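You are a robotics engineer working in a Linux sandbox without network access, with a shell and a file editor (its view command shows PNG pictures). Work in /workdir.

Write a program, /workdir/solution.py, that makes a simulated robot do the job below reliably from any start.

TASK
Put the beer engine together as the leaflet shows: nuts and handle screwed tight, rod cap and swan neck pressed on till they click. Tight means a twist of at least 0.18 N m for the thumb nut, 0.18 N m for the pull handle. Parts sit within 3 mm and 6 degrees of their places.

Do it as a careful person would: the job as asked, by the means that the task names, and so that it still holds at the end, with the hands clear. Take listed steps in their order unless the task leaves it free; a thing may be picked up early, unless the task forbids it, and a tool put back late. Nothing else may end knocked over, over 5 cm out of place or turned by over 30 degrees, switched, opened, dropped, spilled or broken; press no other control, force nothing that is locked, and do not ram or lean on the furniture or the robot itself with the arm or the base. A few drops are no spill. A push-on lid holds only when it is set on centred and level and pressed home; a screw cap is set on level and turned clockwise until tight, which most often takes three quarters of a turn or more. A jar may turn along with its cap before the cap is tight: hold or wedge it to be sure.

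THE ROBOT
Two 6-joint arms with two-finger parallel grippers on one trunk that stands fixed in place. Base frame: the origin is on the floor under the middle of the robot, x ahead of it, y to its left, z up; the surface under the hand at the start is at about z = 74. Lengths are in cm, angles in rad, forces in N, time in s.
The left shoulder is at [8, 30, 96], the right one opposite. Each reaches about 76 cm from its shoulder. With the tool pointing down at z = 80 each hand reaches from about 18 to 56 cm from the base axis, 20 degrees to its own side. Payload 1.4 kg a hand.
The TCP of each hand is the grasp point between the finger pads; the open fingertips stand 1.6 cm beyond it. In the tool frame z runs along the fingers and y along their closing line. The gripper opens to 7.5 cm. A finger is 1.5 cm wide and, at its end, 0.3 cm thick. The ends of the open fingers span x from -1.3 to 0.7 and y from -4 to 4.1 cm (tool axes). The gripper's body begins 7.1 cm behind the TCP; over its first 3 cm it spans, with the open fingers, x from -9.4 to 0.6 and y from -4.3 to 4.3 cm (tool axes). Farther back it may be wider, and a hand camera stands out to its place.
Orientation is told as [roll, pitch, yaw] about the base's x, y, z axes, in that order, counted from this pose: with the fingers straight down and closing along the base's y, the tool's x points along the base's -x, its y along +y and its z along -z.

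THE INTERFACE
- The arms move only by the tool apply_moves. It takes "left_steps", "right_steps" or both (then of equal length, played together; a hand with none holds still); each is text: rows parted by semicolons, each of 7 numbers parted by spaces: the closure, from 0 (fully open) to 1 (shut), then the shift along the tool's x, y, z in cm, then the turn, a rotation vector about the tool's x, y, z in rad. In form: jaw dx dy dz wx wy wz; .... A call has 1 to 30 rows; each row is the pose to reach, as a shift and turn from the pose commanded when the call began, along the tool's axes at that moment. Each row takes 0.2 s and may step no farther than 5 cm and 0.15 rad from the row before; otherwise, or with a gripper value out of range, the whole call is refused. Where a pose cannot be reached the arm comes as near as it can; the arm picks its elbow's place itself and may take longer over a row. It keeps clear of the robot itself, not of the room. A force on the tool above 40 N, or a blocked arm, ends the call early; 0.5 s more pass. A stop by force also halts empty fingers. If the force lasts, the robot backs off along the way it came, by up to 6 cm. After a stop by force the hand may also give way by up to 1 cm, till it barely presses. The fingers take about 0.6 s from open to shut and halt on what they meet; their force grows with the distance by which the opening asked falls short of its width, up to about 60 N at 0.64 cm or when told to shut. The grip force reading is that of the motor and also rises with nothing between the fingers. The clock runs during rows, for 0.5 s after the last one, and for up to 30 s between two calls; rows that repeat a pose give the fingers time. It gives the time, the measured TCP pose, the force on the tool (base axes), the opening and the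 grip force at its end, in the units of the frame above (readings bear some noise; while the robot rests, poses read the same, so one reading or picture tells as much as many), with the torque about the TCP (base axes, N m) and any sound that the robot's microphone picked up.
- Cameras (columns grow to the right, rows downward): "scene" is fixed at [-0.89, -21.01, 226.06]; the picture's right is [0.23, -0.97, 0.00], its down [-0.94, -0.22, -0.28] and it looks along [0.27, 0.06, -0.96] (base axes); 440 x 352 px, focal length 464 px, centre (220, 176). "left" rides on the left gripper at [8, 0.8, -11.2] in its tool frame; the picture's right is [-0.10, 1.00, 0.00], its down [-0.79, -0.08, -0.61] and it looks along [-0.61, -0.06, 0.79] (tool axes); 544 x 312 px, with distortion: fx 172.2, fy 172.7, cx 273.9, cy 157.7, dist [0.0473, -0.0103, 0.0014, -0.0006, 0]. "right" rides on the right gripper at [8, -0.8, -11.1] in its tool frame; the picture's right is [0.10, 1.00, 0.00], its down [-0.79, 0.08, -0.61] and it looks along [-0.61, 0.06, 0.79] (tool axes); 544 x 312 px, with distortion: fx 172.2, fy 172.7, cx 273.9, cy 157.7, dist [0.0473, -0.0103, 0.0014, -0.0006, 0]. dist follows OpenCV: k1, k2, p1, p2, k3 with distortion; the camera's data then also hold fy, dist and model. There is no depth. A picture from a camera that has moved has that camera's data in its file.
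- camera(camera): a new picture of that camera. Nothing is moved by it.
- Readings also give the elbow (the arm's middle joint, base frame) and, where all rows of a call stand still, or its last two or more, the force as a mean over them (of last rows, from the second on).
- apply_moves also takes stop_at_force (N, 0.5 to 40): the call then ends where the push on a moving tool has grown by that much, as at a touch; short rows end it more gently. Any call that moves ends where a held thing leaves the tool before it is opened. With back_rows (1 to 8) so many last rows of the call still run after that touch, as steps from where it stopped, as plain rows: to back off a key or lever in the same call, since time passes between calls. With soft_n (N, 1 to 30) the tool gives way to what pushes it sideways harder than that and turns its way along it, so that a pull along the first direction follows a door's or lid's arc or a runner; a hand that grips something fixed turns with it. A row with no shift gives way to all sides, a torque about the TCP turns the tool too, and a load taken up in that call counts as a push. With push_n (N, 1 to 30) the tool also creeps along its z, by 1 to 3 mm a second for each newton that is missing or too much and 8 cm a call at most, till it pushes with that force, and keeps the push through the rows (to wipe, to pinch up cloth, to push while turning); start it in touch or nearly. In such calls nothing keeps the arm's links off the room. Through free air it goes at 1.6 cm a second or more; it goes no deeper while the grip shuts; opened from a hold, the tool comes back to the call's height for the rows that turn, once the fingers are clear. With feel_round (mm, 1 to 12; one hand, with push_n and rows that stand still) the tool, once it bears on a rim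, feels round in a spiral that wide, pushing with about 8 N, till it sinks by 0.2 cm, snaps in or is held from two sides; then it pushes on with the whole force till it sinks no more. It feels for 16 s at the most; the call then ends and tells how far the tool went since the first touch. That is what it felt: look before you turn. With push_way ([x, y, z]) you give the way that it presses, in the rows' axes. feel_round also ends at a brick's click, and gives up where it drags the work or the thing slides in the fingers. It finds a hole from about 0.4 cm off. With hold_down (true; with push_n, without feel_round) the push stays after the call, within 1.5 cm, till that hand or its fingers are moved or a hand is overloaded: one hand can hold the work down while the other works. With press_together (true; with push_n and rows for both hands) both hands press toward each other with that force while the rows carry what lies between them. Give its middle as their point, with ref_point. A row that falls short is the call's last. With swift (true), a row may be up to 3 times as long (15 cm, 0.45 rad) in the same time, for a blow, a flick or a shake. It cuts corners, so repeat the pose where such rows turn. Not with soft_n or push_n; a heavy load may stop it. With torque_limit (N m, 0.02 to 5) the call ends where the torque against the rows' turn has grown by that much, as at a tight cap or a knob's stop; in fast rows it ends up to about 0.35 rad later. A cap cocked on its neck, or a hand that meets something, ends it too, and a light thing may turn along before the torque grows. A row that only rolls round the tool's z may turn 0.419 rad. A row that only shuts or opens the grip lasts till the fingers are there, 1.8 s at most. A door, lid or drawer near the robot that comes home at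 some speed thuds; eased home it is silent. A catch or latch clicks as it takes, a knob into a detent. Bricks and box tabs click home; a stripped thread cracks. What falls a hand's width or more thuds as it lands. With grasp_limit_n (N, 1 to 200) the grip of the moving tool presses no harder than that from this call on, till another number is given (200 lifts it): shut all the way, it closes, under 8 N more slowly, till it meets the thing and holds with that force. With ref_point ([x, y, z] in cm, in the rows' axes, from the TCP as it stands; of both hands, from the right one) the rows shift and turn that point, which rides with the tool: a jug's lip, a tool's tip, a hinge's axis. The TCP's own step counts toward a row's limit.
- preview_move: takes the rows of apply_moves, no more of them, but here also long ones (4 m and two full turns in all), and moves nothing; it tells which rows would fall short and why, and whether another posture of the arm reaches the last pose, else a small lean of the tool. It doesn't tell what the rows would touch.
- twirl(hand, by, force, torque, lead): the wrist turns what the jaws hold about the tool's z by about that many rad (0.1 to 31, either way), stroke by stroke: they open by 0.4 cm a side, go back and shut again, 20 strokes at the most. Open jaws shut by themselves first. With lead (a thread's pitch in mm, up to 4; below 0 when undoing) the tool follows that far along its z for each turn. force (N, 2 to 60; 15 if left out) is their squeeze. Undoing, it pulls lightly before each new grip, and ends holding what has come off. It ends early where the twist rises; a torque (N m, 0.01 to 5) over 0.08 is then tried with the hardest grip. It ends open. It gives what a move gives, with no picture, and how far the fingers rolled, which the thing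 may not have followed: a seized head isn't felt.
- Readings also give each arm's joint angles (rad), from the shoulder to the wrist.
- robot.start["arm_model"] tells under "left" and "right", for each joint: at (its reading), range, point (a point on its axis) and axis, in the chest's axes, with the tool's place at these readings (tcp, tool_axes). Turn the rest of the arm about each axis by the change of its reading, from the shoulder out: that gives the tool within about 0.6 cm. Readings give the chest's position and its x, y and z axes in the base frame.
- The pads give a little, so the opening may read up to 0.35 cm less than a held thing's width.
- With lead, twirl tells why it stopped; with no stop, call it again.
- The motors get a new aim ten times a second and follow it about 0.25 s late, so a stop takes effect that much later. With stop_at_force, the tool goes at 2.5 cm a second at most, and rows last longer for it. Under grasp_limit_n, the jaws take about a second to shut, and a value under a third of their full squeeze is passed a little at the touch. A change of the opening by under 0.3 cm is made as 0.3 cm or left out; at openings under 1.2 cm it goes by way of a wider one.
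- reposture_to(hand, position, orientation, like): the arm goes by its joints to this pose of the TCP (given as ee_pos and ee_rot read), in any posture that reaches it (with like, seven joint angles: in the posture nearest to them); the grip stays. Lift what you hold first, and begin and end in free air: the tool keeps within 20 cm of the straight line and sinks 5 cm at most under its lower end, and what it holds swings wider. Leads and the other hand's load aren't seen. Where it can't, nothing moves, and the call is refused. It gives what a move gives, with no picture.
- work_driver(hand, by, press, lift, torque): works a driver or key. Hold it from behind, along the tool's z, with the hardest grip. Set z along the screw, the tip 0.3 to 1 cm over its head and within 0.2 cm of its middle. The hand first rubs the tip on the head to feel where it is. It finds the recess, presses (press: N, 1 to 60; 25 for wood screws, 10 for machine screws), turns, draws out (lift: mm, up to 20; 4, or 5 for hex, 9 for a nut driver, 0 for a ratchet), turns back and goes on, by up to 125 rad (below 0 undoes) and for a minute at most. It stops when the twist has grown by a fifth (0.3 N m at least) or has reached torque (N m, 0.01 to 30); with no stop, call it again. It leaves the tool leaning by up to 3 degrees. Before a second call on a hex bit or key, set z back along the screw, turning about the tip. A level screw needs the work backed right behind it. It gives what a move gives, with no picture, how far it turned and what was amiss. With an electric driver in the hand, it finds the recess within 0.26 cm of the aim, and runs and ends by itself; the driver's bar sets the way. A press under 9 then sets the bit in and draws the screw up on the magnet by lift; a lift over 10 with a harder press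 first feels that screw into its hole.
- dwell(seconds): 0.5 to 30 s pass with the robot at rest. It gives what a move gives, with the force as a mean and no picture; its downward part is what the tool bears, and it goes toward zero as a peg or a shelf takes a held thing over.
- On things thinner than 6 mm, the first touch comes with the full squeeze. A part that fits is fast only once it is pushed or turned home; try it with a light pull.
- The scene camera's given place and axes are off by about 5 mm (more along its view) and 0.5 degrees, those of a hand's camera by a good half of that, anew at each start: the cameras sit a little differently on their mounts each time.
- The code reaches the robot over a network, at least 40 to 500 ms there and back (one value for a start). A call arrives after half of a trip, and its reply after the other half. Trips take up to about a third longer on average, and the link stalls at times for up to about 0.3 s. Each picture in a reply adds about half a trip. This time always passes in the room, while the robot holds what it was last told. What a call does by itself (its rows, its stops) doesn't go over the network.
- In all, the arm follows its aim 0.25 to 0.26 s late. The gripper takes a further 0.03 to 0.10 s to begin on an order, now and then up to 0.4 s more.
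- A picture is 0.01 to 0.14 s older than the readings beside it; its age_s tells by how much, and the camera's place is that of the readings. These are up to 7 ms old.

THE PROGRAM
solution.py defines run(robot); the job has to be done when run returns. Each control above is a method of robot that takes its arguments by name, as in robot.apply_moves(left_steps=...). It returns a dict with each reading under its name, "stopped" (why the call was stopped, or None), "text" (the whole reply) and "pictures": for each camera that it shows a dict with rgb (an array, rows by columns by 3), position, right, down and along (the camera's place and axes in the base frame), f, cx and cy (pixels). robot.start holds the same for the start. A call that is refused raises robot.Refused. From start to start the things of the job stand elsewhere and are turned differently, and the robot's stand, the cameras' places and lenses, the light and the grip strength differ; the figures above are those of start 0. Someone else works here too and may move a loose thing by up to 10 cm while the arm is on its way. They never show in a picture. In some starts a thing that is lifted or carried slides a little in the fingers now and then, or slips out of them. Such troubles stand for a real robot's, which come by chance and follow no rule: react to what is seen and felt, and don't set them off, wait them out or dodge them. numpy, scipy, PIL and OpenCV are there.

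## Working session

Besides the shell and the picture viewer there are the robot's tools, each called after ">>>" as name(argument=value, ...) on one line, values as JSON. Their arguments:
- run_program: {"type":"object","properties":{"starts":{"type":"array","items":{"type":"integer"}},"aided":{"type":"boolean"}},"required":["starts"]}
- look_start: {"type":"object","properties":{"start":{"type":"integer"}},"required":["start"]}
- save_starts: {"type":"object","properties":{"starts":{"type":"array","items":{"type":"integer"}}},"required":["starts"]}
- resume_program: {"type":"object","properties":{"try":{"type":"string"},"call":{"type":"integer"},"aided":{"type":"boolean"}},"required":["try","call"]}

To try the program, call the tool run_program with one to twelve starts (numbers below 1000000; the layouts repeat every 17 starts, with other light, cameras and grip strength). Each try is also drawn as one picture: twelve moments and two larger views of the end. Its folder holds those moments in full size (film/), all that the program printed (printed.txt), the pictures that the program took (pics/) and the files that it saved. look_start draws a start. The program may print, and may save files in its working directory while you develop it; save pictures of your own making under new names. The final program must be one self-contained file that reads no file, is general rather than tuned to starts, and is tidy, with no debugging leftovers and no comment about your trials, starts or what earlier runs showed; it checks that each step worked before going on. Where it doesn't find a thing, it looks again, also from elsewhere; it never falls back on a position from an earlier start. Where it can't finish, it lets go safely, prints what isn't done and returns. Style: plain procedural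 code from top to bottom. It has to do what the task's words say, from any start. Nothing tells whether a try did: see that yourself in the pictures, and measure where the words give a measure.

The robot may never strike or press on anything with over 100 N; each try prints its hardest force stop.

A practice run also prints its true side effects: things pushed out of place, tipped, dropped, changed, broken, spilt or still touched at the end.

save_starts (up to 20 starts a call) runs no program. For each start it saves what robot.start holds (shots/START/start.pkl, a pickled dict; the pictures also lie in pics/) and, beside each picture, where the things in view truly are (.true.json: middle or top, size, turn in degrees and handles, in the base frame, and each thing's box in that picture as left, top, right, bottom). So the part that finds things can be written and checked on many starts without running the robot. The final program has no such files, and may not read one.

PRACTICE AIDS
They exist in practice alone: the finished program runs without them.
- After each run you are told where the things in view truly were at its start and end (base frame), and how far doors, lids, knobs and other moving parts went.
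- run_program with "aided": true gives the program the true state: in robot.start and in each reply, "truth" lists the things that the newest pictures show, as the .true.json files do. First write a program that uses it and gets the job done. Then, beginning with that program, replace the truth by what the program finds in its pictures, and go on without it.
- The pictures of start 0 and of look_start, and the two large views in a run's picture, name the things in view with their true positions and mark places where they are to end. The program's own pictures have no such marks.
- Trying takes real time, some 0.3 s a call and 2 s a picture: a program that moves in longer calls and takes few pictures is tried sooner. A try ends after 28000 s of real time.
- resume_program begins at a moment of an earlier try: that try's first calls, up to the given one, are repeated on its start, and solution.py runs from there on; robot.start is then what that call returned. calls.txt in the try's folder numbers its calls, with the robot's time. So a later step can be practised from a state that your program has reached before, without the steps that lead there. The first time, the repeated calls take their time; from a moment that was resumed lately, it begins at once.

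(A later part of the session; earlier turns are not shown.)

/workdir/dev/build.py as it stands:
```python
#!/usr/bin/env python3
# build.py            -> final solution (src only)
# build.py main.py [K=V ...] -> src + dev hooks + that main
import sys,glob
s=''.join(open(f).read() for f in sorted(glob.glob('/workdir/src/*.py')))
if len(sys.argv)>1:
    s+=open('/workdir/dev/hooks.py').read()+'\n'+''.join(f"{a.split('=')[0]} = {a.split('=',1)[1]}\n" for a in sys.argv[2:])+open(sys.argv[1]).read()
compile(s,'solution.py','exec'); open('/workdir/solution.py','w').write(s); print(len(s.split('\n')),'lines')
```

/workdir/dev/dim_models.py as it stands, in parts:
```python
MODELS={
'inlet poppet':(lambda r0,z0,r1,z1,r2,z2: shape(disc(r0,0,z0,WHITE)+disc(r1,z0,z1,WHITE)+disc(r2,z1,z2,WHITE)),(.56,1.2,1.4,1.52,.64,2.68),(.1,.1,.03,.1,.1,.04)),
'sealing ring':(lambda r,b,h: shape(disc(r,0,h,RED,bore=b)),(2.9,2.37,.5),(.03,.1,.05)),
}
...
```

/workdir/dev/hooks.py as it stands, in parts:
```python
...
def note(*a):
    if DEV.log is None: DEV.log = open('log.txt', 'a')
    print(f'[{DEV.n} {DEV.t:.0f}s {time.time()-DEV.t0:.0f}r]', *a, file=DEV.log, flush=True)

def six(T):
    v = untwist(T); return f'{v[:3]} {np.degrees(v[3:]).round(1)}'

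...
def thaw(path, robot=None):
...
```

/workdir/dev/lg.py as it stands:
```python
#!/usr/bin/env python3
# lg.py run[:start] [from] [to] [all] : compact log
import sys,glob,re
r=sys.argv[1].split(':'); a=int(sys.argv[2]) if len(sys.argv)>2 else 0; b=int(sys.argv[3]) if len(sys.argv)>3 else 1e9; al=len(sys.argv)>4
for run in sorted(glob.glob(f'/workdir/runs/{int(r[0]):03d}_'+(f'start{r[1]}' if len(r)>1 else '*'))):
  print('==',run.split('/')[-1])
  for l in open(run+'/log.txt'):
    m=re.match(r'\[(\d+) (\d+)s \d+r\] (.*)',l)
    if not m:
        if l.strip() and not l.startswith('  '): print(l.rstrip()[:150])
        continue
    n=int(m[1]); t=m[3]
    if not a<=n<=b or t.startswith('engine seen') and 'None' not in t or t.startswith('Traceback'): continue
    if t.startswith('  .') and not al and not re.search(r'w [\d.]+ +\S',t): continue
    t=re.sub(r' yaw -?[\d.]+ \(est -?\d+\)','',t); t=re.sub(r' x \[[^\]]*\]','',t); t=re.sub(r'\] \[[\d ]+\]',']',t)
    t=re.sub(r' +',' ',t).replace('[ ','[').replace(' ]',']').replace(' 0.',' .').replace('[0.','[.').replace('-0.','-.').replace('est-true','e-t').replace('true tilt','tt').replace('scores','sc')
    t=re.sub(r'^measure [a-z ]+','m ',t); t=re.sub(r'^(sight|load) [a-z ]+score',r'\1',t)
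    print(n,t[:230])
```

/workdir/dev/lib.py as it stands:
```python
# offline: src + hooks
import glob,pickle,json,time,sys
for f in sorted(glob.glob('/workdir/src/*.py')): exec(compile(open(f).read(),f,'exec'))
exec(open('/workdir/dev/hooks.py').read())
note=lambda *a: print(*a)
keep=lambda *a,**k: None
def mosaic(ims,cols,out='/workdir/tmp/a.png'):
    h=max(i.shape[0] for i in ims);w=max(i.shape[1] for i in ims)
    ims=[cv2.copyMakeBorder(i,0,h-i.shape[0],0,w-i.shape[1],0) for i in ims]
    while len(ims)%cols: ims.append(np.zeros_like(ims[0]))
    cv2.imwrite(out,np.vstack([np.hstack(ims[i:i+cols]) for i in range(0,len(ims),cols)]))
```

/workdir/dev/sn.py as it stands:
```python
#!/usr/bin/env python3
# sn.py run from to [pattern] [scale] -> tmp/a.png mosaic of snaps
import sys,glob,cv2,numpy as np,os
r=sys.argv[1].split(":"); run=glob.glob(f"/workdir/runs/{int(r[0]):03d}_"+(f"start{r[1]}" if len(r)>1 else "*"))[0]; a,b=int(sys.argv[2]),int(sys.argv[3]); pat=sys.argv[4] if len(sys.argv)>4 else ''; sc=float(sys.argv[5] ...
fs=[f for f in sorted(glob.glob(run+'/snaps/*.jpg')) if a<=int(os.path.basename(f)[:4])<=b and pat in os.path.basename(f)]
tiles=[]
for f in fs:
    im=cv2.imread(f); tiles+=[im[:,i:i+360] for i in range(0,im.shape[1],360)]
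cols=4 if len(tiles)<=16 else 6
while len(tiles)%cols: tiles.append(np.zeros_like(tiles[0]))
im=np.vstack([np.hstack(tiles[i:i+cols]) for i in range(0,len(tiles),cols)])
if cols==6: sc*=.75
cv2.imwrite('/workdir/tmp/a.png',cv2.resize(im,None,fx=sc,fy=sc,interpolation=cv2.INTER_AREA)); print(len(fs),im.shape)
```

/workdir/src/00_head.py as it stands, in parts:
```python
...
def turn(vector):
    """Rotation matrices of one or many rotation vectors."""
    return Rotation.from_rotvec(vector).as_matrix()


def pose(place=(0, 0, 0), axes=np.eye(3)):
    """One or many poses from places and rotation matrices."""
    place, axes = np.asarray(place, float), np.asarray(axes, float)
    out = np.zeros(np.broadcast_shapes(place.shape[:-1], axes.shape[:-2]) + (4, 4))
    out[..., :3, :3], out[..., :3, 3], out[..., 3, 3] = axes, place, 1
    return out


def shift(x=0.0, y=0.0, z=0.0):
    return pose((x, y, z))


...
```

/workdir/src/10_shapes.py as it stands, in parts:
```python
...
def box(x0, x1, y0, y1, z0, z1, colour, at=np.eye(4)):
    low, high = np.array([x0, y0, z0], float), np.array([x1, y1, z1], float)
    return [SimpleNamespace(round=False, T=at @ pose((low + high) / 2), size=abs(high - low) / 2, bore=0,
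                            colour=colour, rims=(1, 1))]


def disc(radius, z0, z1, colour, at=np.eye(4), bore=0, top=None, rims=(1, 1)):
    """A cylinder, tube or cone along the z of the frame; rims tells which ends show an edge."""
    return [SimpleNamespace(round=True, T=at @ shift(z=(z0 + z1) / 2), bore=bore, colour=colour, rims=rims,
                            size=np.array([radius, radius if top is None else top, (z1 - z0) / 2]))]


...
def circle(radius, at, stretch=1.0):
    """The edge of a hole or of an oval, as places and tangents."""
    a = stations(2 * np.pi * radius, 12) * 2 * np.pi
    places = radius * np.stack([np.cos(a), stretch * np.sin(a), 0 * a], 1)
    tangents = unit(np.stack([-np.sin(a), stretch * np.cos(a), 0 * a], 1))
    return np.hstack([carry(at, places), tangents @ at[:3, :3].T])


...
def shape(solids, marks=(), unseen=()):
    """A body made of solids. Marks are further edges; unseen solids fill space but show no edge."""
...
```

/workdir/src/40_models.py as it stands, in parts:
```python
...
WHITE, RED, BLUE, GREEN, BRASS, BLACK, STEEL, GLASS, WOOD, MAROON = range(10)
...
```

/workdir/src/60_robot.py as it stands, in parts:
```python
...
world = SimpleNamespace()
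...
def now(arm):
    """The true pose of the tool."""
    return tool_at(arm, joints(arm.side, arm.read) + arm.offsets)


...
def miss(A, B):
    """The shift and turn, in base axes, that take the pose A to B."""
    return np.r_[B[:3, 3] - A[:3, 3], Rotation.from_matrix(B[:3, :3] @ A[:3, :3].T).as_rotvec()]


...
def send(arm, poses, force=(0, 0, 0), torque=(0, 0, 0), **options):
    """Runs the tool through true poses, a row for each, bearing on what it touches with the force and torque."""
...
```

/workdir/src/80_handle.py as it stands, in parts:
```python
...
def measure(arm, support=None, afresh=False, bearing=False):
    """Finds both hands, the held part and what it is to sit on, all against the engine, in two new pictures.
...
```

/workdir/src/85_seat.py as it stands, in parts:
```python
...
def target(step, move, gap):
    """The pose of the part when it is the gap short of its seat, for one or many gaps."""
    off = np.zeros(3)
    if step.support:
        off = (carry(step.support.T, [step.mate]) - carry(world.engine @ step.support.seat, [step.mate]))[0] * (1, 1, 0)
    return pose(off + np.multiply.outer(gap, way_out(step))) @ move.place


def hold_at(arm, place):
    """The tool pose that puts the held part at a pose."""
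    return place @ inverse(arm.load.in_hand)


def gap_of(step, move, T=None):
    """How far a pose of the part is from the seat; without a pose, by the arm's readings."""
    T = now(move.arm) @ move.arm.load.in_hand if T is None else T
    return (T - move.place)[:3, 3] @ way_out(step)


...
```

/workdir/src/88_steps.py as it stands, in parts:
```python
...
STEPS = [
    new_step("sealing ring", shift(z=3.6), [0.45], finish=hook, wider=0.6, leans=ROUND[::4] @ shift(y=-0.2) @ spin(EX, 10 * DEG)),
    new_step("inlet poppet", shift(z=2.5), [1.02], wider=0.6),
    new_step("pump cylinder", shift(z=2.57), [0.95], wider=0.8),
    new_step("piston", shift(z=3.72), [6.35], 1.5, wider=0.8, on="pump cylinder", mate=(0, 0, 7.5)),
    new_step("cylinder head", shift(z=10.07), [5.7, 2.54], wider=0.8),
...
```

```bash
cd /workdir && python3 dev/lg.py 23:2 35; python3 dev/lg.py 23:4 35; python3 dev/lg.py 23:9 150
```

```text
== 023_start2
36 sight .65 [117] stand [.13 -.04 -.22] e-t [-.06 .02 .] tt 0 z [76.8, 77.3]
38 sight .58 [91] stand [.14 -.01 -.17] e-t [-.06 . .] tt 0 z [76.8, 77.3]
40 sight .55 [78] stand [.14 -.02 -.18] e-t [-.06 .01 .] tt 0 z [76.8, 77.3]
45 load .45 [87] e-t [.1 .11 .03] tt 0 z [79.1, 79.6]
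49 INHAND sealing ring [-.12 -.05 -.03] [-.1 -.9 .8]
49 m [-.24 .42 5.67] z[-. 9.5] yaw4.7 sc [.55 .47 .52 .56] e-t [.02 .44 -.08] tt 9 z [79.3, 80.8] 
52 m [-.2 .21 4.47] z[-.3 10.] yaw4.8 sc [.52 .47 .52 .53] e-t [.01 .5 -.08] tt 10 z [78.1, 79.6] 
55 m [.06 .29 4.39] z[.2 10.2] yaw5.2 sc [.52 .5 .52 .48] e-t [-. .44 -.16] tt 10 z [78.0, 79.5] 
59 m [.16 .18 3.47] z[-1.6 9.7] yaw5.5 sc [.49 .51 .52 .33] e-t [.08 .35 -.09] tt 10 z [77.1, 78.6] 
59 SEATED sealing ring -.13 [.16 .18 3.47] z[-1.6 9.7] yaw5.5
64 CHECK sealing ring [.01 -.07 2.07] z[-.2 .2] yaw0.0 sc [.69 .55] e-t [-.01 .58 -.08] tt 0 z [76.2, 76.7]
64 PLAN inlet poppet left score .76 final True width 1.28 tilt 20 az -100 G [.05 . 3.53]
66 sight .67 [65] stand [.43 -.46 -.01] e-t [-.18 .2 .] tt 0 z [74.0, 76.7]
68 sight .63 [64] stand [.41 -.49 .] e-t [-.17 .21 .] tt 0 z [74.0, 76.7]
70 sight .57 [57] stand [.41 -.52 .1] e-t [-.17 .22 .] tt 0 z [74.0, 76.7]
74 load .35 [33] e-t [-. .27 -.01] tt 1 z [76.3, 79.1]
75  . l 22 at [-10.04 -9.25 10.64] F [2 0 0] w .0 stopped in row 18 (left hand): the held thing left the tool; the commanded pose is now the measured one heard: thud stopped in row 18 (left hand): the held thing left the tool; the co
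<run_path>.Trouble: the left arm was stopped: stopped in row 18 (left hand): the held thing left the tool; the commanded pose is now the measured one
== 023_start4
36 sight .55 [118] stand [.09 .49 -.29] e-t [-.04 -.21 .] tt 0 z [76.8, 77.3]
38 sight .50 [99] stand [.09 .49 -.29] e-t [-.04 -.21 .] tt 0 z [76.8, 77.3]
40 sight .37 [81] stand [.1 .48 -.32] e-t [-.04 -.21 .] tt 0 z [76.8, 77.3]
44 load .42 [83] e-t [.02 -.22 .] tt 1 z [79.2, 79.8]
48 INHAND sealing ring [-.21 . -.28] [-.4 .8 .4]
48 m [-.11 .33 5.62] z[.9 10.1] yaw4.9 sc [.48 .44 .63 .53] e-t [.23 -.24 -.13] tt 10 z [79.3, 80.8] 
51 m [-.09 .06 4.29] z[.1 9.8] yaw5.0 sc [.47 .41 .62 .57] e-t [.27 -.25 -.16] tt 10 z [77.9, 79.5] 
54 m [-.01 .29 4.5] z[.2 9.6] yaw5.1 sc [.48 .45 .62 .55] e-t [.29 -.23 -.15] tt 10 z [78.1, 79.7] 
60 m [.03 .19 3.73] z[-1.7 10.8] yaw5.1 sc [.42 .44 .63 .52] e-t [.29 -.26 -.23] tt 11 z [77.3, 79.1] 
60 SEATED sealing ring .13 [.03 .19 3.73] z[-1.7 10.8] yaw5.1
65 CHECK sealing ring [.02 -.08 2.09] z[-.2 .1] yaw0.0 sc [.65 .47] e-t [.18 -.26 -.06] tt 0 z [76.2, 76.7]
65 PLAN inlet poppet left score .77 final True width 1.28 tilt 50 az -75 G [-.95 . 3.21]
67 sight .46 [87] stand [-.37 -.16 -.07] e-t [.16 .07 .] tt 0 z [74.0, 76.7]
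69 sight .07 [89] stand [-.36 -.16 -.09] e-t [-2.15 4.27 .1] tt 55 z [73.0, 77.4]
71 sight .08 [80] stand [-.37 -.16 -.08] e-t [-2.14 4.27 .1] tt 55 z [73.0, 77.4]
<run_path>.Trouble: the hand shut to 0.0 cm on the inlet poppet
== 023_start9
157 m [-.07 .22 3.86] z[. .5] yaw89.4 sc [.47 .59 .33 .36 .26 .36] e-t [.31 .23 .06] tt 1 z [77.8, 89.9] | sup [.01 .19 2.7] z[-.4 -.6] yaw65.4
157 SEATED piston .14 [-.07 .22 3.86] z[. .5] yaw89.4
162 CHECK piston [-.07 .25 3.96] z[.1 -.8] yaw89.4 sc [.32 .52] e-t [.4 .33 .16] tt 0 z [77.8, 89.8]
162 PLAN cylinder head right score .51 final False width 5.58 tilt 20 az -90 G [. -2.7 2.31]
164 sight .51 [219] stand [.12 -.23 -.18] e-t [-.05 .1 .] tt 0 z [74.0, 76.6]
166 sight .54 [218] stand [.12 -.21 -.24] e-t [-.05 .09 .] tt 0 z [74.0, 76.6]
168 sight .56 [222] stand [.13 -.19 -.25] e-t [-.05 .08 .] tt 0 z [74.0, 76.6]
172 load .56 [212] e-t [-.01 -. .15] tt 0 z [76.0, 78.7]
178 PLAN cylinder head left score .97 final True width 5.58 tilt 50 az -0 G [-. -5.15 1.86]
181 sight .41 [269] stand [-.23 .48 -.52] e-t [.1 .1 -.05] tt 0 z [74.0, 76.6]
183 sight .28 [166] stand [-.23 .46 -.55] e-t [.1 .1 -.05] tt 0 z [74.0, 76.6]
185 sight .25 [142] stand [-.23 .47 -.54] e-t [.1 .1 -.05] tt 0 z [74.0, 76.6]
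189 load .34 [120] e-t [-.06 .2 .33] tt 1 z [75.7, 78.6]
193 engine seen right None
193 INHAND cylinder head [.04 -.14 .42] [2.3 2.1 -1.2]
193 m [.14 -.44 16.62] z[-2.1 5.5] yaw-1.4 sc [.47 .26 .33 .37] e-t [.32 .36 .01] tt 3 z [90.2, 93.4] 
196 m [-.07 -.24 15.78] z[.5 -.5] yaw-.2 sc [.47 .27 .32 .24] e-t [.47 .31 .04] tt 3 z [89.3, 92.6] 
199 m [.13 -.21 16.23] z[.4 -1.2] yaw-.1 sc [.49 .28 .33 .27] e-t [.38 .32 .19] tt 3 z [89.7, 92.9] 
202 m [-.12 -.07 15.94] z[.1 .4] yaw0.2 sc [.48 .31 .34 .27] e-t [.35 .27 .19] tt 2 z [89.6, 92.5] 
205 m [-.02 .04 15.22] z[.9 .3] yaw-.4 sc [.47 .42 .29 .28] e-t [.47 .26 .19] tt 2 z [88.9, 91.8] 
214 m [-.01 -.22 9.36] z[.5 6.8] yaw0.0 sc [.46 .56 .36 .01] e-t [.34 .25 -.49] tt 1 z [83.7, 86.5] 
214 SEATED cylinder head -.71 [-.01 -.22 9.36] z[.5 6.8] yaw0.0
219 CHECK cylinder head [.01 -.23 9.32] z[-.3 7.1] yaw-.4 sc [.5 .] e-t [.24 .25 -.45] tt 0 z [83.7, 86.3]
```

```bash
cd /workdir && python3 dev/lg.py 23:7 35 180; for s in 2 4 7 9; do tail -40 runs/023_start$s/log.txt | grep '^\[' | tail -1 | cut -c1-40; done
```

```text
== 023_start7
36 sight .64 [118] stand [-.33 -.37 -.19] e-t [.14 .16 .] tt 0 z [76.8, 77.3]
38 sight .54 [92] stand [-.32 -.38 -.2] e-t [.14 .16 .] tt 0 z [76.8, 77.3]
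40 sight .37 [82] stand [-.31 -.38 -.2] e-t [.13 .16 .] tt 0 z [76.8, 77.3]
45 load .57 [85] e-t [.04 .26 .18] tt 1 z [78.5, 79.1]
49 INHAND sealing ring [.05 -.02 .09] [. -1.1 .2]
49 m [.05 .12 5.6] z[-.9 -10.5] yaw24.8 sc [.47 .51 .48 .5] e-t [-. .73 -.06] tt 10 z [79.1, 80.8] 
52 m [-.08 -.16 4.42] z[-.2 -9.6] yaw25.0 sc [.47 .49 .49 .5] e-t [.03 .75 -.13] tt 10 z [77.9, 79.6] 
56 m [-.04 -.2 3.41] z[.5 -10.2] yaw24.6 sc [.43 .49 .49 .49] e-t [-.02 .71 -.14] tt 10 z [76.9, 78.6] 
56 SEATED sealing ring -.19 [-.04 -.2 3.41] z[.5 -10.2] yaw24.6
61 CHECK sealing ring [.01 .06 2.07] z[-. .1] yaw0.0 sc [.63 .45] e-t [.09 .77 -.08] tt 0 z [76.2, 76.7]
61 PLAN inlet poppet left score .76 final True width 1.28 tilt 50 az -75 G [-.95 . 3.21]
63 sight .56 [85] stand [.26 -.63 .21] e-t [-.11 .27 .] tt 0 z [74.0, 76.7]
65 sight .37 [82] stand [.4 -.73 .01] e-t [-.17 .31 .] tt 0 z [74.0, 76.7]
67 sight .26 [81] stand [.42 -.74 -.03] e-t [-.18 .32 .] tt 0 z [74.0, 76.7]
71 load .31 [60] e-t [-.2 .25 .11] tt 1 z [76.4, 79.1]
75 INHAND inlet poppet [.07 -.06 -.23] [.7 1.6 -.4]
75 m [-.04 -.18 4.94] z[1.6 .9] yaw14.8 sc [.52 .5 .52 .32] e-t [-.04 .81 -.03] tt 1 z [78.9, 81.7] 
78 m [.07 -.01 3.7] z[-.5 -.2] yaw14.8 sc [.52 .4 .53 .34] e-t [.01 .85 .03] tt 1 z [77.6, 80.4] 
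84 m [.01 -. 2.64] z[.1 .9] yaw15.1 sc [.51 .36 .53 .28] e-t [-.06 .8 -.03] tt 1 z [76.6, 79.3] 
84 SEATED inlet poppet .14 [.01 -. 2.64] z[.1 .9] yaw15.1
89 CHECK inlet poppet [.04 . 2.49] z[-.3 -.4] yaw15.1 sc [.38 .29] e-t [.01 .77 -.09] tt 0 z [76.6, 79.3]
89 PLAN pump cylinder right score 1.09 final True width 5.44 tilt 65 az 5 G [-1.08 . 5.4]
92 sight .39 [106] stand [.16 -.57 -.37] e-t [-.07 .24 .] tt 0 z [74.0, 81.5]
94 sight .34 [82] stand [.25 -.56 -.36] e-t [-.11 .24 .] tt 0 z [74.0, 81.5]
96 sight .30 [78] stand [.27 -.56 -.37] e-t [-.12 .24 .] tt 0 z [74.0, 81.5]
101 load .43 [60] e-t [-.13 .41 .1] tt 1 z [76.0, 83.6]
105 INHAND pump cylinder [-.11 -.02 .11] [.3 -.1 -.5]
105 m [-.06 -.17 4.77] z[-.9 .8] yaw95.3 sc [.53 .29 .42 .43] e-t [.11 .84 -.08] tt 1 z [78.8, 86.4] 
108 m [.1 -.25 3.68] z[-.3 .5] yaw95.1 sc [.53 .35 .41 .45] e-t [.11 .84 -.07] tt 0 z [77.8, 85.3] 
111 m [-.04 -.01 3.81] z[-.2 .2] yaw95.2 sc [.53 .31 .38 .53] e-t [.13 .78 -.04] tt 0 z [77.9, 85.4] 
118 m [.01 .19 2.61] z[-.1 -.5] yaw95.3 sc [.54 .29 .44 .48] e-t [.08 .82 -.14] tt 0 z [76.7, 84.2] 
118 SEATED pump cylinder .04 [.01 .19 2.61] z[-.1 -.5] yaw95.3
123 CHECK pump cylinder [.02 .19 2.6] z[-.3 -.7] yaw95.3 sc [.46 .35] e-t [.06 .83 -.05] tt 0 z [76.7, 84.2]
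123 PLAN piston right score 1.10 final True width .96 tilt 50 az 10 G [-.95 . 8.16]
126 sight .55 [152] stand [-.02 -.83 -.13] e-t [.01 .36 .] tt 0 z [74.0, 86.0]
128 sight .59 [239] stand [.08 -.85 -.19] e-t [-.04 .37 .] tt 0 z [74.0, 86.0]
130 sight .59 [242] stand [.11 -.84 -.19] e-t [-.05 .36 .] tt 0 z [74.0, 86.0]
135 load .64 [201] e-t [-.01 .32 .09] tt 1 z [75.9, 88.1]
139 INHAND piston [-.09 -.01 -.26] [. -.8 .]
139 m [.08 -.26 11.68] z[-.7 .2] yaw100.6 sc [.51 .67 .28 .33 .52 .39] e-t [.09 .82 .08] tt 1 z [85.6, 97.7] | sup [.05 .19 2.59] z[-.3 -.7] yaw95.3
142 m [.17 -.22 10.23] z[-.7 .9] yaw100.3 sc [.46 .65 .22 .33 .57 .32] e-t [.1 .83 .02] tt 1 z [84.1, 96.3] | sup [.05 .2 2.6] z[-.3 -.7] yaw95.3
145 m [-.06 .09 10.39] z[.2 .1] yaw100.0 sc [.45 .66 .24 .36 .54 .42] e-t [.02 .78 .09] tt 0 z [84.3, 96.4] | sup [.06 .18 2.61] z[-.2 -.7] yaw95.3
150 m [-.1 .21 9.74] z[.1 .] yaw99.7 sc [.46 .66 .18 .38 .56 .29] e-t [.03 .83 .04] tt 0 z [83.6, 95.7] | sup [.02 .23 2.63] z[-.3 -.7] yaw95.3
153 m [-.07 .12 9.85] z[-. .4] yaw99.7 sc [.46 .66 .18 .38 .54 .26] e-t [.09 .81 .05] tt 1 z [83.7, 95.9] | sup [.01 .2 2.68] z[-.2 -.7] yaw95.3
157 m [-.1 .35 9.75] z[.1 -.8] yaw99.9 sc [.46 .66 .19 .39 .57 .17] e-t [-.01 .83 .05] tt 1 z [83.6, 95.7] | sup [.01 .25 2.72] z[-.2 -.6] yaw95.3
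160 m [-.1 .3 10.26] z[-.1 -.3] yaw100.0 sc [.47 .67 .13 .39 .58 .36] e-t [-. .74 .06] tt 0 z [84.1, 96.2] | sup [.01 .26 2.73] z[-.2 -.6] yaw95.3
164 m [-.11 .62 9.75] z[.2 -1.] yaw99.8 sc [.48 .63 .13 .43 .55 .12] e-t [.05 .83 .05] tt 1 z [83.6, 95.8] | sup [.03 .28 2.73] z[-.2 -.6] yaw95.3
167 m [-.09 .55 10.04] z[.3 -.8] yaw99.8 sc [.48 .64 .11 .44 .56 .11] e-t [-.01 .79 .14] tt 1 z [83.9, 96.0] | sup [.05 .3 2.71] z[-.2 -.6] yaw95.3
172 m [-.09 .63 9.77] z[.4 -.8] yaw99.9 sc [.46 .64 .15 .43 .57 .13] e-t [-.02 .79 .07] tt 1 z [83.6, 95.7] | sup [.08 .29 2.71] z[-.2 -.6] yaw95.3
175 m [-.02 .58 10.31] z[.3 -.3] yaw100.0 sc [.47 .65 .08 .44 .58 .19] e-t [.07 .82 .11] tt 0 z [84.2, 96.3] | sup [.11 .3 2.74] z[-.1 -.6] yaw95.3
180 m [-.1 .71 9.72] z[.5 -1.] yaw99.9 sc [.47 .62 .17 .42 .55 .1] e-t [.03 .79 .11] tt 1 z [83.6, 95.7] | sup [.13 .3 2.72] z[-.1 -.6] yaw95.3
<run_path>.Trouble: the piston does not go in
[75 136s 144r] Traceback (most recent ca
[73 143s 140r] Traceback (most recent ca
[248 329s 418r] Traceback (most recent c
[219 311s 334r] CHECK cylinder head [ 0.
```

```bash
cd /workdir && python3 dev/lg.py 23:7 145 158 all | cut -c1-150; python3 dev/sn.py 23:7 139 164 measure
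```

```text
== 023_start7
145 m [-.06 .09 10.39] z[.2 .1] yaw100.0 sc [.45 .66 .24 .36 .54 .42] e-t [.02 .78 .09] tt 0 z [84.3, 96.4] | sup [.06 .18 2.61] z[-.2 -.7] yaw95.3
146  . r 5 at [.16 -.7 17.64] F [0 1 3] w .92 
147  . r 5 at [.14 -.59 17.49] F [-3 0 8] w .92 
148  . r 1 at [.08 -.57 17.44] F [-9 -5 8] w .92 
150 m [-.1 .21 9.74] z[.1 .] yaw99.7 sc [.46 .66 .18 .38 .56 .29] e-t [.03 .83 .04] tt 0 z [83.6, 95.7] | sup [.02 .23 2.63] z[-.3 -.7] yaw95.3
151  . r 6 at [.04 -.6 17.72] F [-1 0 0] w .92 
153 m [-.07 .12 9.85] z[-. .4] yaw99.7 sc [.46 .66 .18 .38 .54 .26] e-t [.09 .81 .05] tt 1 z [83.7, 95.9] | sup [.01 .2 2.68] z[-.2 -.7] yaw95.3
154  . r 5 at [.11 -.61 17.5] F [0 0 4] w .92 
155  . r 2 at [.1 -.54 17.45] F [-2 0 6] w .92 
157 m [-.1 .35 9.75] z[.1 -.8] yaw99.9 sc [.46 .66 .19 .39 .57 .17] e-t [-.01 .83 .05] tt 1 z [83.6, 95.7] | sup [.01 .25 2.72] z[-.2 -.6] yaw95.3
158  . r 6 at [.06 -.53 18.15] F [3 2 -1] w .92 
<run_path>.Trouble: the piston does not go in
8 (1440, 1440, 3)
```

View /workdir/tmp/a.png

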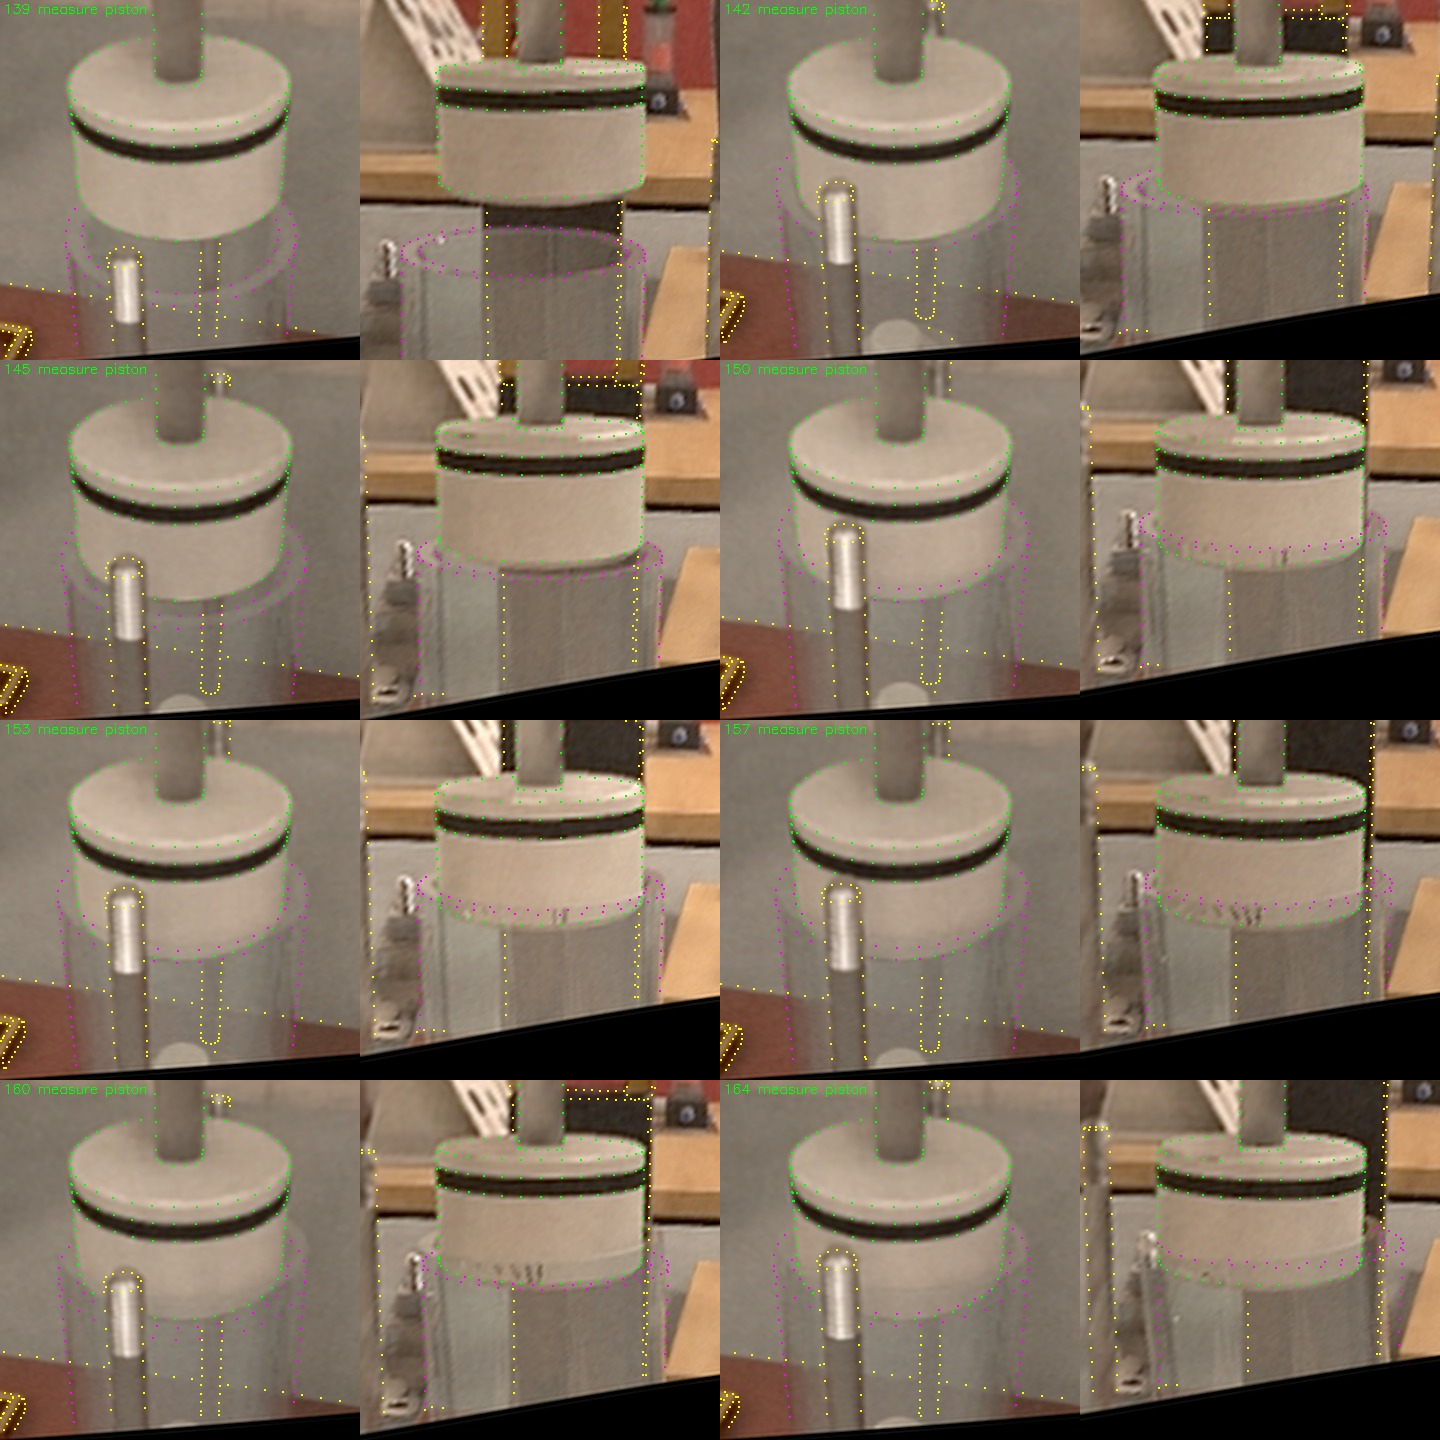

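```bash
cd /workdir && cat >> dev/steps.py <<'E'

def dev_at(robot, run, n, k):
    """world as of the measure at call n, with the move of step k"""
    m = thaw(sorted(glob.glob(f'/workdir/runs/{run}/ck/*_brought_{k}.pkl'))[-1], robot)['move']
    d = thaw(sorted(glob.glob(f'/workdir/runs/{run}/ck/{n:04d}_*.pkl'))[0], robot)
    m.arm = world.arms[m.arm.side == 'right']; step = STEPS[k]; step.support = next((t for t in world.things if t.name == step.on), None)
    return d['part'], step, m
E
cat > dev/m_exp.py <<'E'
exec(open('/workdir/dev/steps.py').read())
def run(robot):
    part, step, move = dev_at(robot, '023_start7', 150, 3); arm = move.arm
    try:
        for F in (4, 8, 12, 16, 20, 20, 20):
            g = gap_of(step, move)
            goal = hold_at(arm, target(step, move, g - 0.2))
            send(arm, [goal] * 2, force=(0, 0, -F))
            note('F', F, 'miss', six(pose(miss(now(arm), goal)[:3], turn(miss(now(arm), goal)[3:]))))
            measure(arm, step.support, bearing=True)
    except Exception:
        note(traceback.format_exc())
E
python3 dev/build.py dev/m_exp.py
```

```text
1717 lines
```

>>> resume_program(try="023_start7", call=150, aided=true)

```text
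start 7: the program ran to its end; ended at 248 s after 21 calls; force stops 0; side effects: be piston is still touched; picture: runs/024_start7/film.png
truly, at the start (base frame, cm): inlet poppet middle [37.8, 40.2, 75.3], turned -104.0 degrees; sealing ring middle [48.2, -24.5, 77.0], turned -95.0 degrees; pump cylinder middle [35.3, 23.3, 77.7], turned 136.0 degrees; piston middle [45.3, 15.7, 80.0], turned -88.0 degrees; cylinder head middle [32.5, -9.8, 75.3], turned 156.0 degrees; gland bush middle [44.4, 48.8, 75.1], turned 139.0 degrees; rocker arm middle [65.4, -22.9, 76.6], turned -81.0 degrees; pivot pin middle [46.3, -32.3, 76.8], turned -95.0 degrees; drip catcher middle [29.1, 9.4, 75.0], turned -64.0 degrees; pump clip middle [34.9, -53.5, 78.2], turned 164.0 degrees; thumb nut middle [46.4, 3.2, 74.8], turned -93.0 degrees; thumb nut middle [28.3, -24.7, 74.8], turned -75.0 degrees; rod cap middle [42.2, -1.5, 74.9], turned -59.0 degrees; swan neck middle [55.0, 29.9, 82.6], turned -92.0 degrees; pull handle middle [49.0, -38.6, 85.5], turned -95.0 degrees; peg board middle [47.6, -30.9, 75.7], turned -95.0 degrees
truly, at the end (base frame, cm): sealing ring middle [57.0, -2.5, 76.4], turned -101.0 degrees; pump cylinder middle [57.1, -2.5, 80.4], turned 40.0 degrees; piston middle [57.0, -2.5, 84.5], turned -130.0 degrees; cylinder head middle [32.5, -9.8, 75.3], turned 156.0 degrees; gland bush middle [44.4, 48.8, 75.1], turned 139.0 degrees; rocker arm middle [65.4, -22.9, 76.6], turned -81.0 degrees; pivot pin middle [46.3, -32.3, 76.8], turned -95.0 degrees; drip catcher middle [29.1, 9.4, 75.0], turned -64.0 degrees; pump clip middle [34.9, -53.5, 78.2], turned 164.0 degrees; thumb nut middle [46.4, 3.2, 74.8], turned -93.0 degrees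; swan neck middle [55.0, 29.9, 82.6], turned -92.0 degrees; pull handle middle [49.0, -38.6, 85.5], turned -95.0 degrees; leaflet middle [72.6, 37.2, 87.3], turned -83.0 degrees; parts block middle [51.1, 33.1, 75.0], turned -92.0 degrees; peg board middle [47.6, -30.9, 75.7], turned -95.0 degrees
```

```bash
cd /workdir && python3 dev/lg.py 24 0 999 all | cut -c1-190; python3 dev/sn.py 23:9 193 219
```

```text
== 024_start7
151  . r 2 at [.08 -.61 17.42] F [-4 0 6] w .92 
151 F 4 miss [.04 -.02 -.14] [-.1 -. .2]
153 m [-.1 .2 9.73] z[.1 -.] yaw99.8 sc [.46 .66 .23 .38 .54 .32] e-t [.02 .82 .03] tt 0 z [83.6, 95.7] | sup [. .23 2.66] z[-.3 -.6] yaw95.3
154  . r 2 at [.01 -.79 17.22] F [-2 0 11] w .92 
154 F 8 miss [.22 -.06 .02] [.1 -.2 .1]
156 m [-.05 .13 9.62] z[-.1 .3] yaw99.8 sc [.45 .65 .24 .37 .54 .33] e-t [.08 .79 .02] tt 0 z [83.5, 95.6] | sup [.02 .19 2.65] z[-.2 -.7] yaw95.3
157  . r 2 at [.16 -.87 16.7] F [0 1 11] w .92 
157 F 12 miss [.2 .06 .31] [.3 -.8 .1]
159 m [-.04 .12 9.21] z[-. .1] yaw99.7 sc [.45 .62 .25 .39 .57 .33] e-t [.06 .78 .11] tt 0 z [83.1, 95.2] | sup [.02 .18 2.65] z[-.2 -.7] yaw95.3
160  . r 2 at [.24 -.98 15.71] F [1 0 10] w .92 
160 F 16 miss [.34 .14 .75] [.5 -1.2 -.1]
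162 m [-.02 .01 8.3] z[-.1 1.] yaw100.1 sc [.41 .59 .22 .41 .58 .39] e-t [.04 .87 .] tt 1 z [82.2, 94.4] | sup [-.02 .17 2.63] z[-.2 -.7] yaw95.3
163  . r 2 at [.14 -1.17 14.41] F [3 1 11] w .92 
163 F 20 miss [.41 .06 1.1] [.3 -1.2 .2]
165 m [-.06 .01 7.1] z[-.2 .9] yaw100.1 sc [.3 .34 .18 .38 .62 .37] e-t [.03 .92 .1] tt 1 z [81.0, 93.1] | sup [-.02 .16 2.63] z[-.2 -.7] yaw95.3
166  . r 2 at [.16 -1.24 13.29] F [4 0 12] w .92 
166 F 20 miss [.29 .04 .88] [.2 -.8 .1]
168 m [-.01 -.02 5.89] z[.2 .7] yaw99.7 sc [.37 .57 .33 .4 .55 .33] e-t [.09 .82 -.01] tt 0 z [79.9, 92.0] | sup [-. .15 2.6] z[-.3 -.7] yaw95.3
169  . r 2 at [.26 -1.19 11.86] F [4 0 11] w .92 
169 F 20 miss [.34 .16 1.2] [.2 -1.1 .3]
171 m [. -.25 4.39] z[. 2.] yaw99.9 sc [.35 .6 .25 .36 .17 .36] e-t [-.01 .83 -.11] tt 1 z [78.5, 90.6] | sup [-.03 .13 2.57] z[-.2 -.7] yaw95.3
7 (1440, 1440, 3)
```

View /workdir/tmp/a.png

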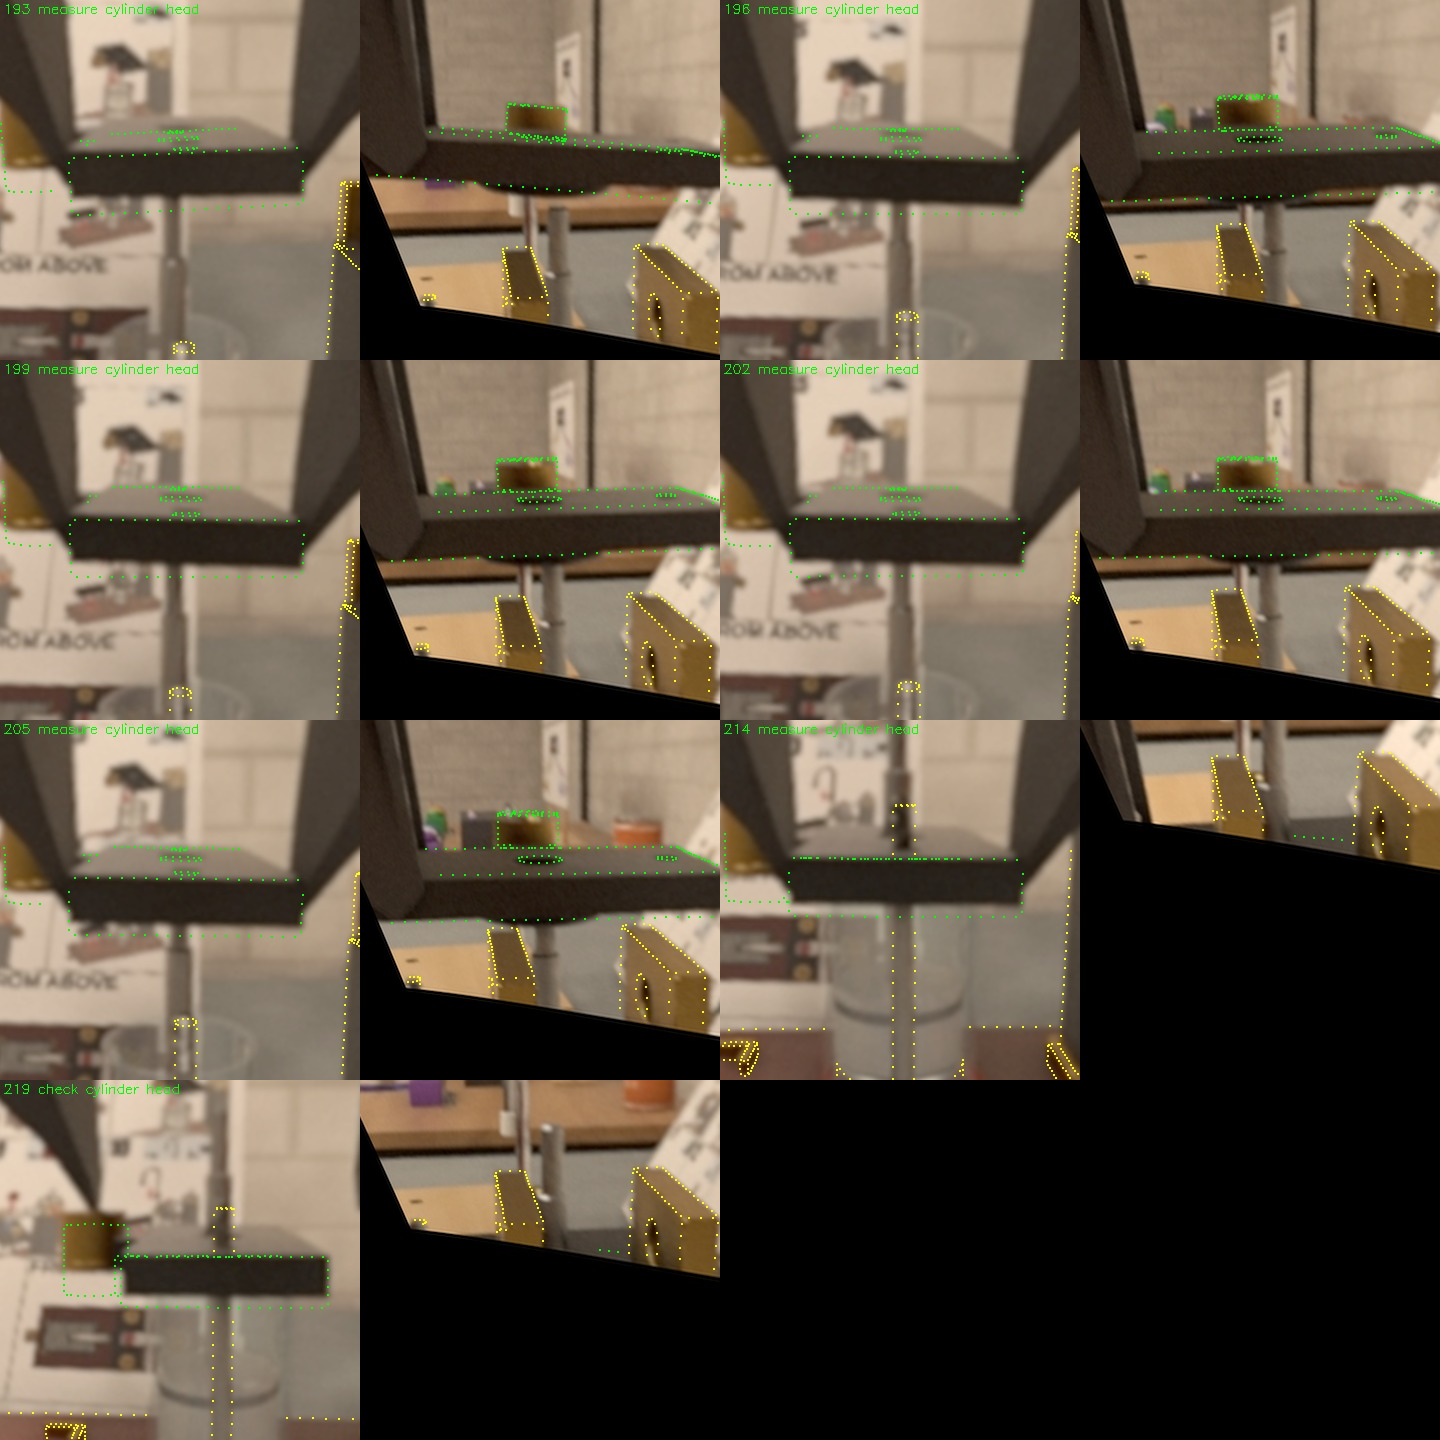

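```bash
cd /workdir && export OMP_NUM_THREADS=1 OPENBLAS_NUM_THREADS=1 && cat >> dev/dim_models.py <<'E'
MODELS['cylinder head']=(lambda a,b,g,h,c,w,o,r,bo,o0,t,hr,s,sr,R: shape(box(-a,a,-b,b,g,h,BLACK)+box(-c,-a,-w,w,g,h,BLACK)+disc(r,o0,t,BRASS,shift(-o),bore=bo)+disc(R,0,g,BLACK,rims=(1,0)),[circle(hr,shift(z=h))]+[circle(sr,shift(0,k*s,h)) for k in (-1,1)]),(2.79,5.49,.45,1.42,3.7,1.1,4.58,1.18,.62,.45,2.58,.75,4.32,.4,2.25),(.05,.03,.1,.1,.1,.1,.1,.1,.1,.15,.03,.1,.03,.1,.05))
E
rm runs/023_start9/ck/021[49]_v_*head.pkl; python3 dev/dims.py 'cylinder head' 023_start9 020
```

```text
score 0.358
score 0.487
16 a=2.79(2.79±0.01) b=5.50(5.49±0.01) g=0.35(0.45±0.02) h=1.45(1.42±0.02) c=3.69(3.70±0.04) w=1.08(1.10±0.02) o=4.57(4.58±0.01) r=1.19(1.18±0.01) bo=0.59(0.62±0.01) o0=0.39(0.45±0.03) t=2.53(2.58±0.02) hr=0.76(0.75±0.01) s=4.31(4.32±0.02) sr=0.35(0.40±0.01) R=2.25(2.25±0.05)
```

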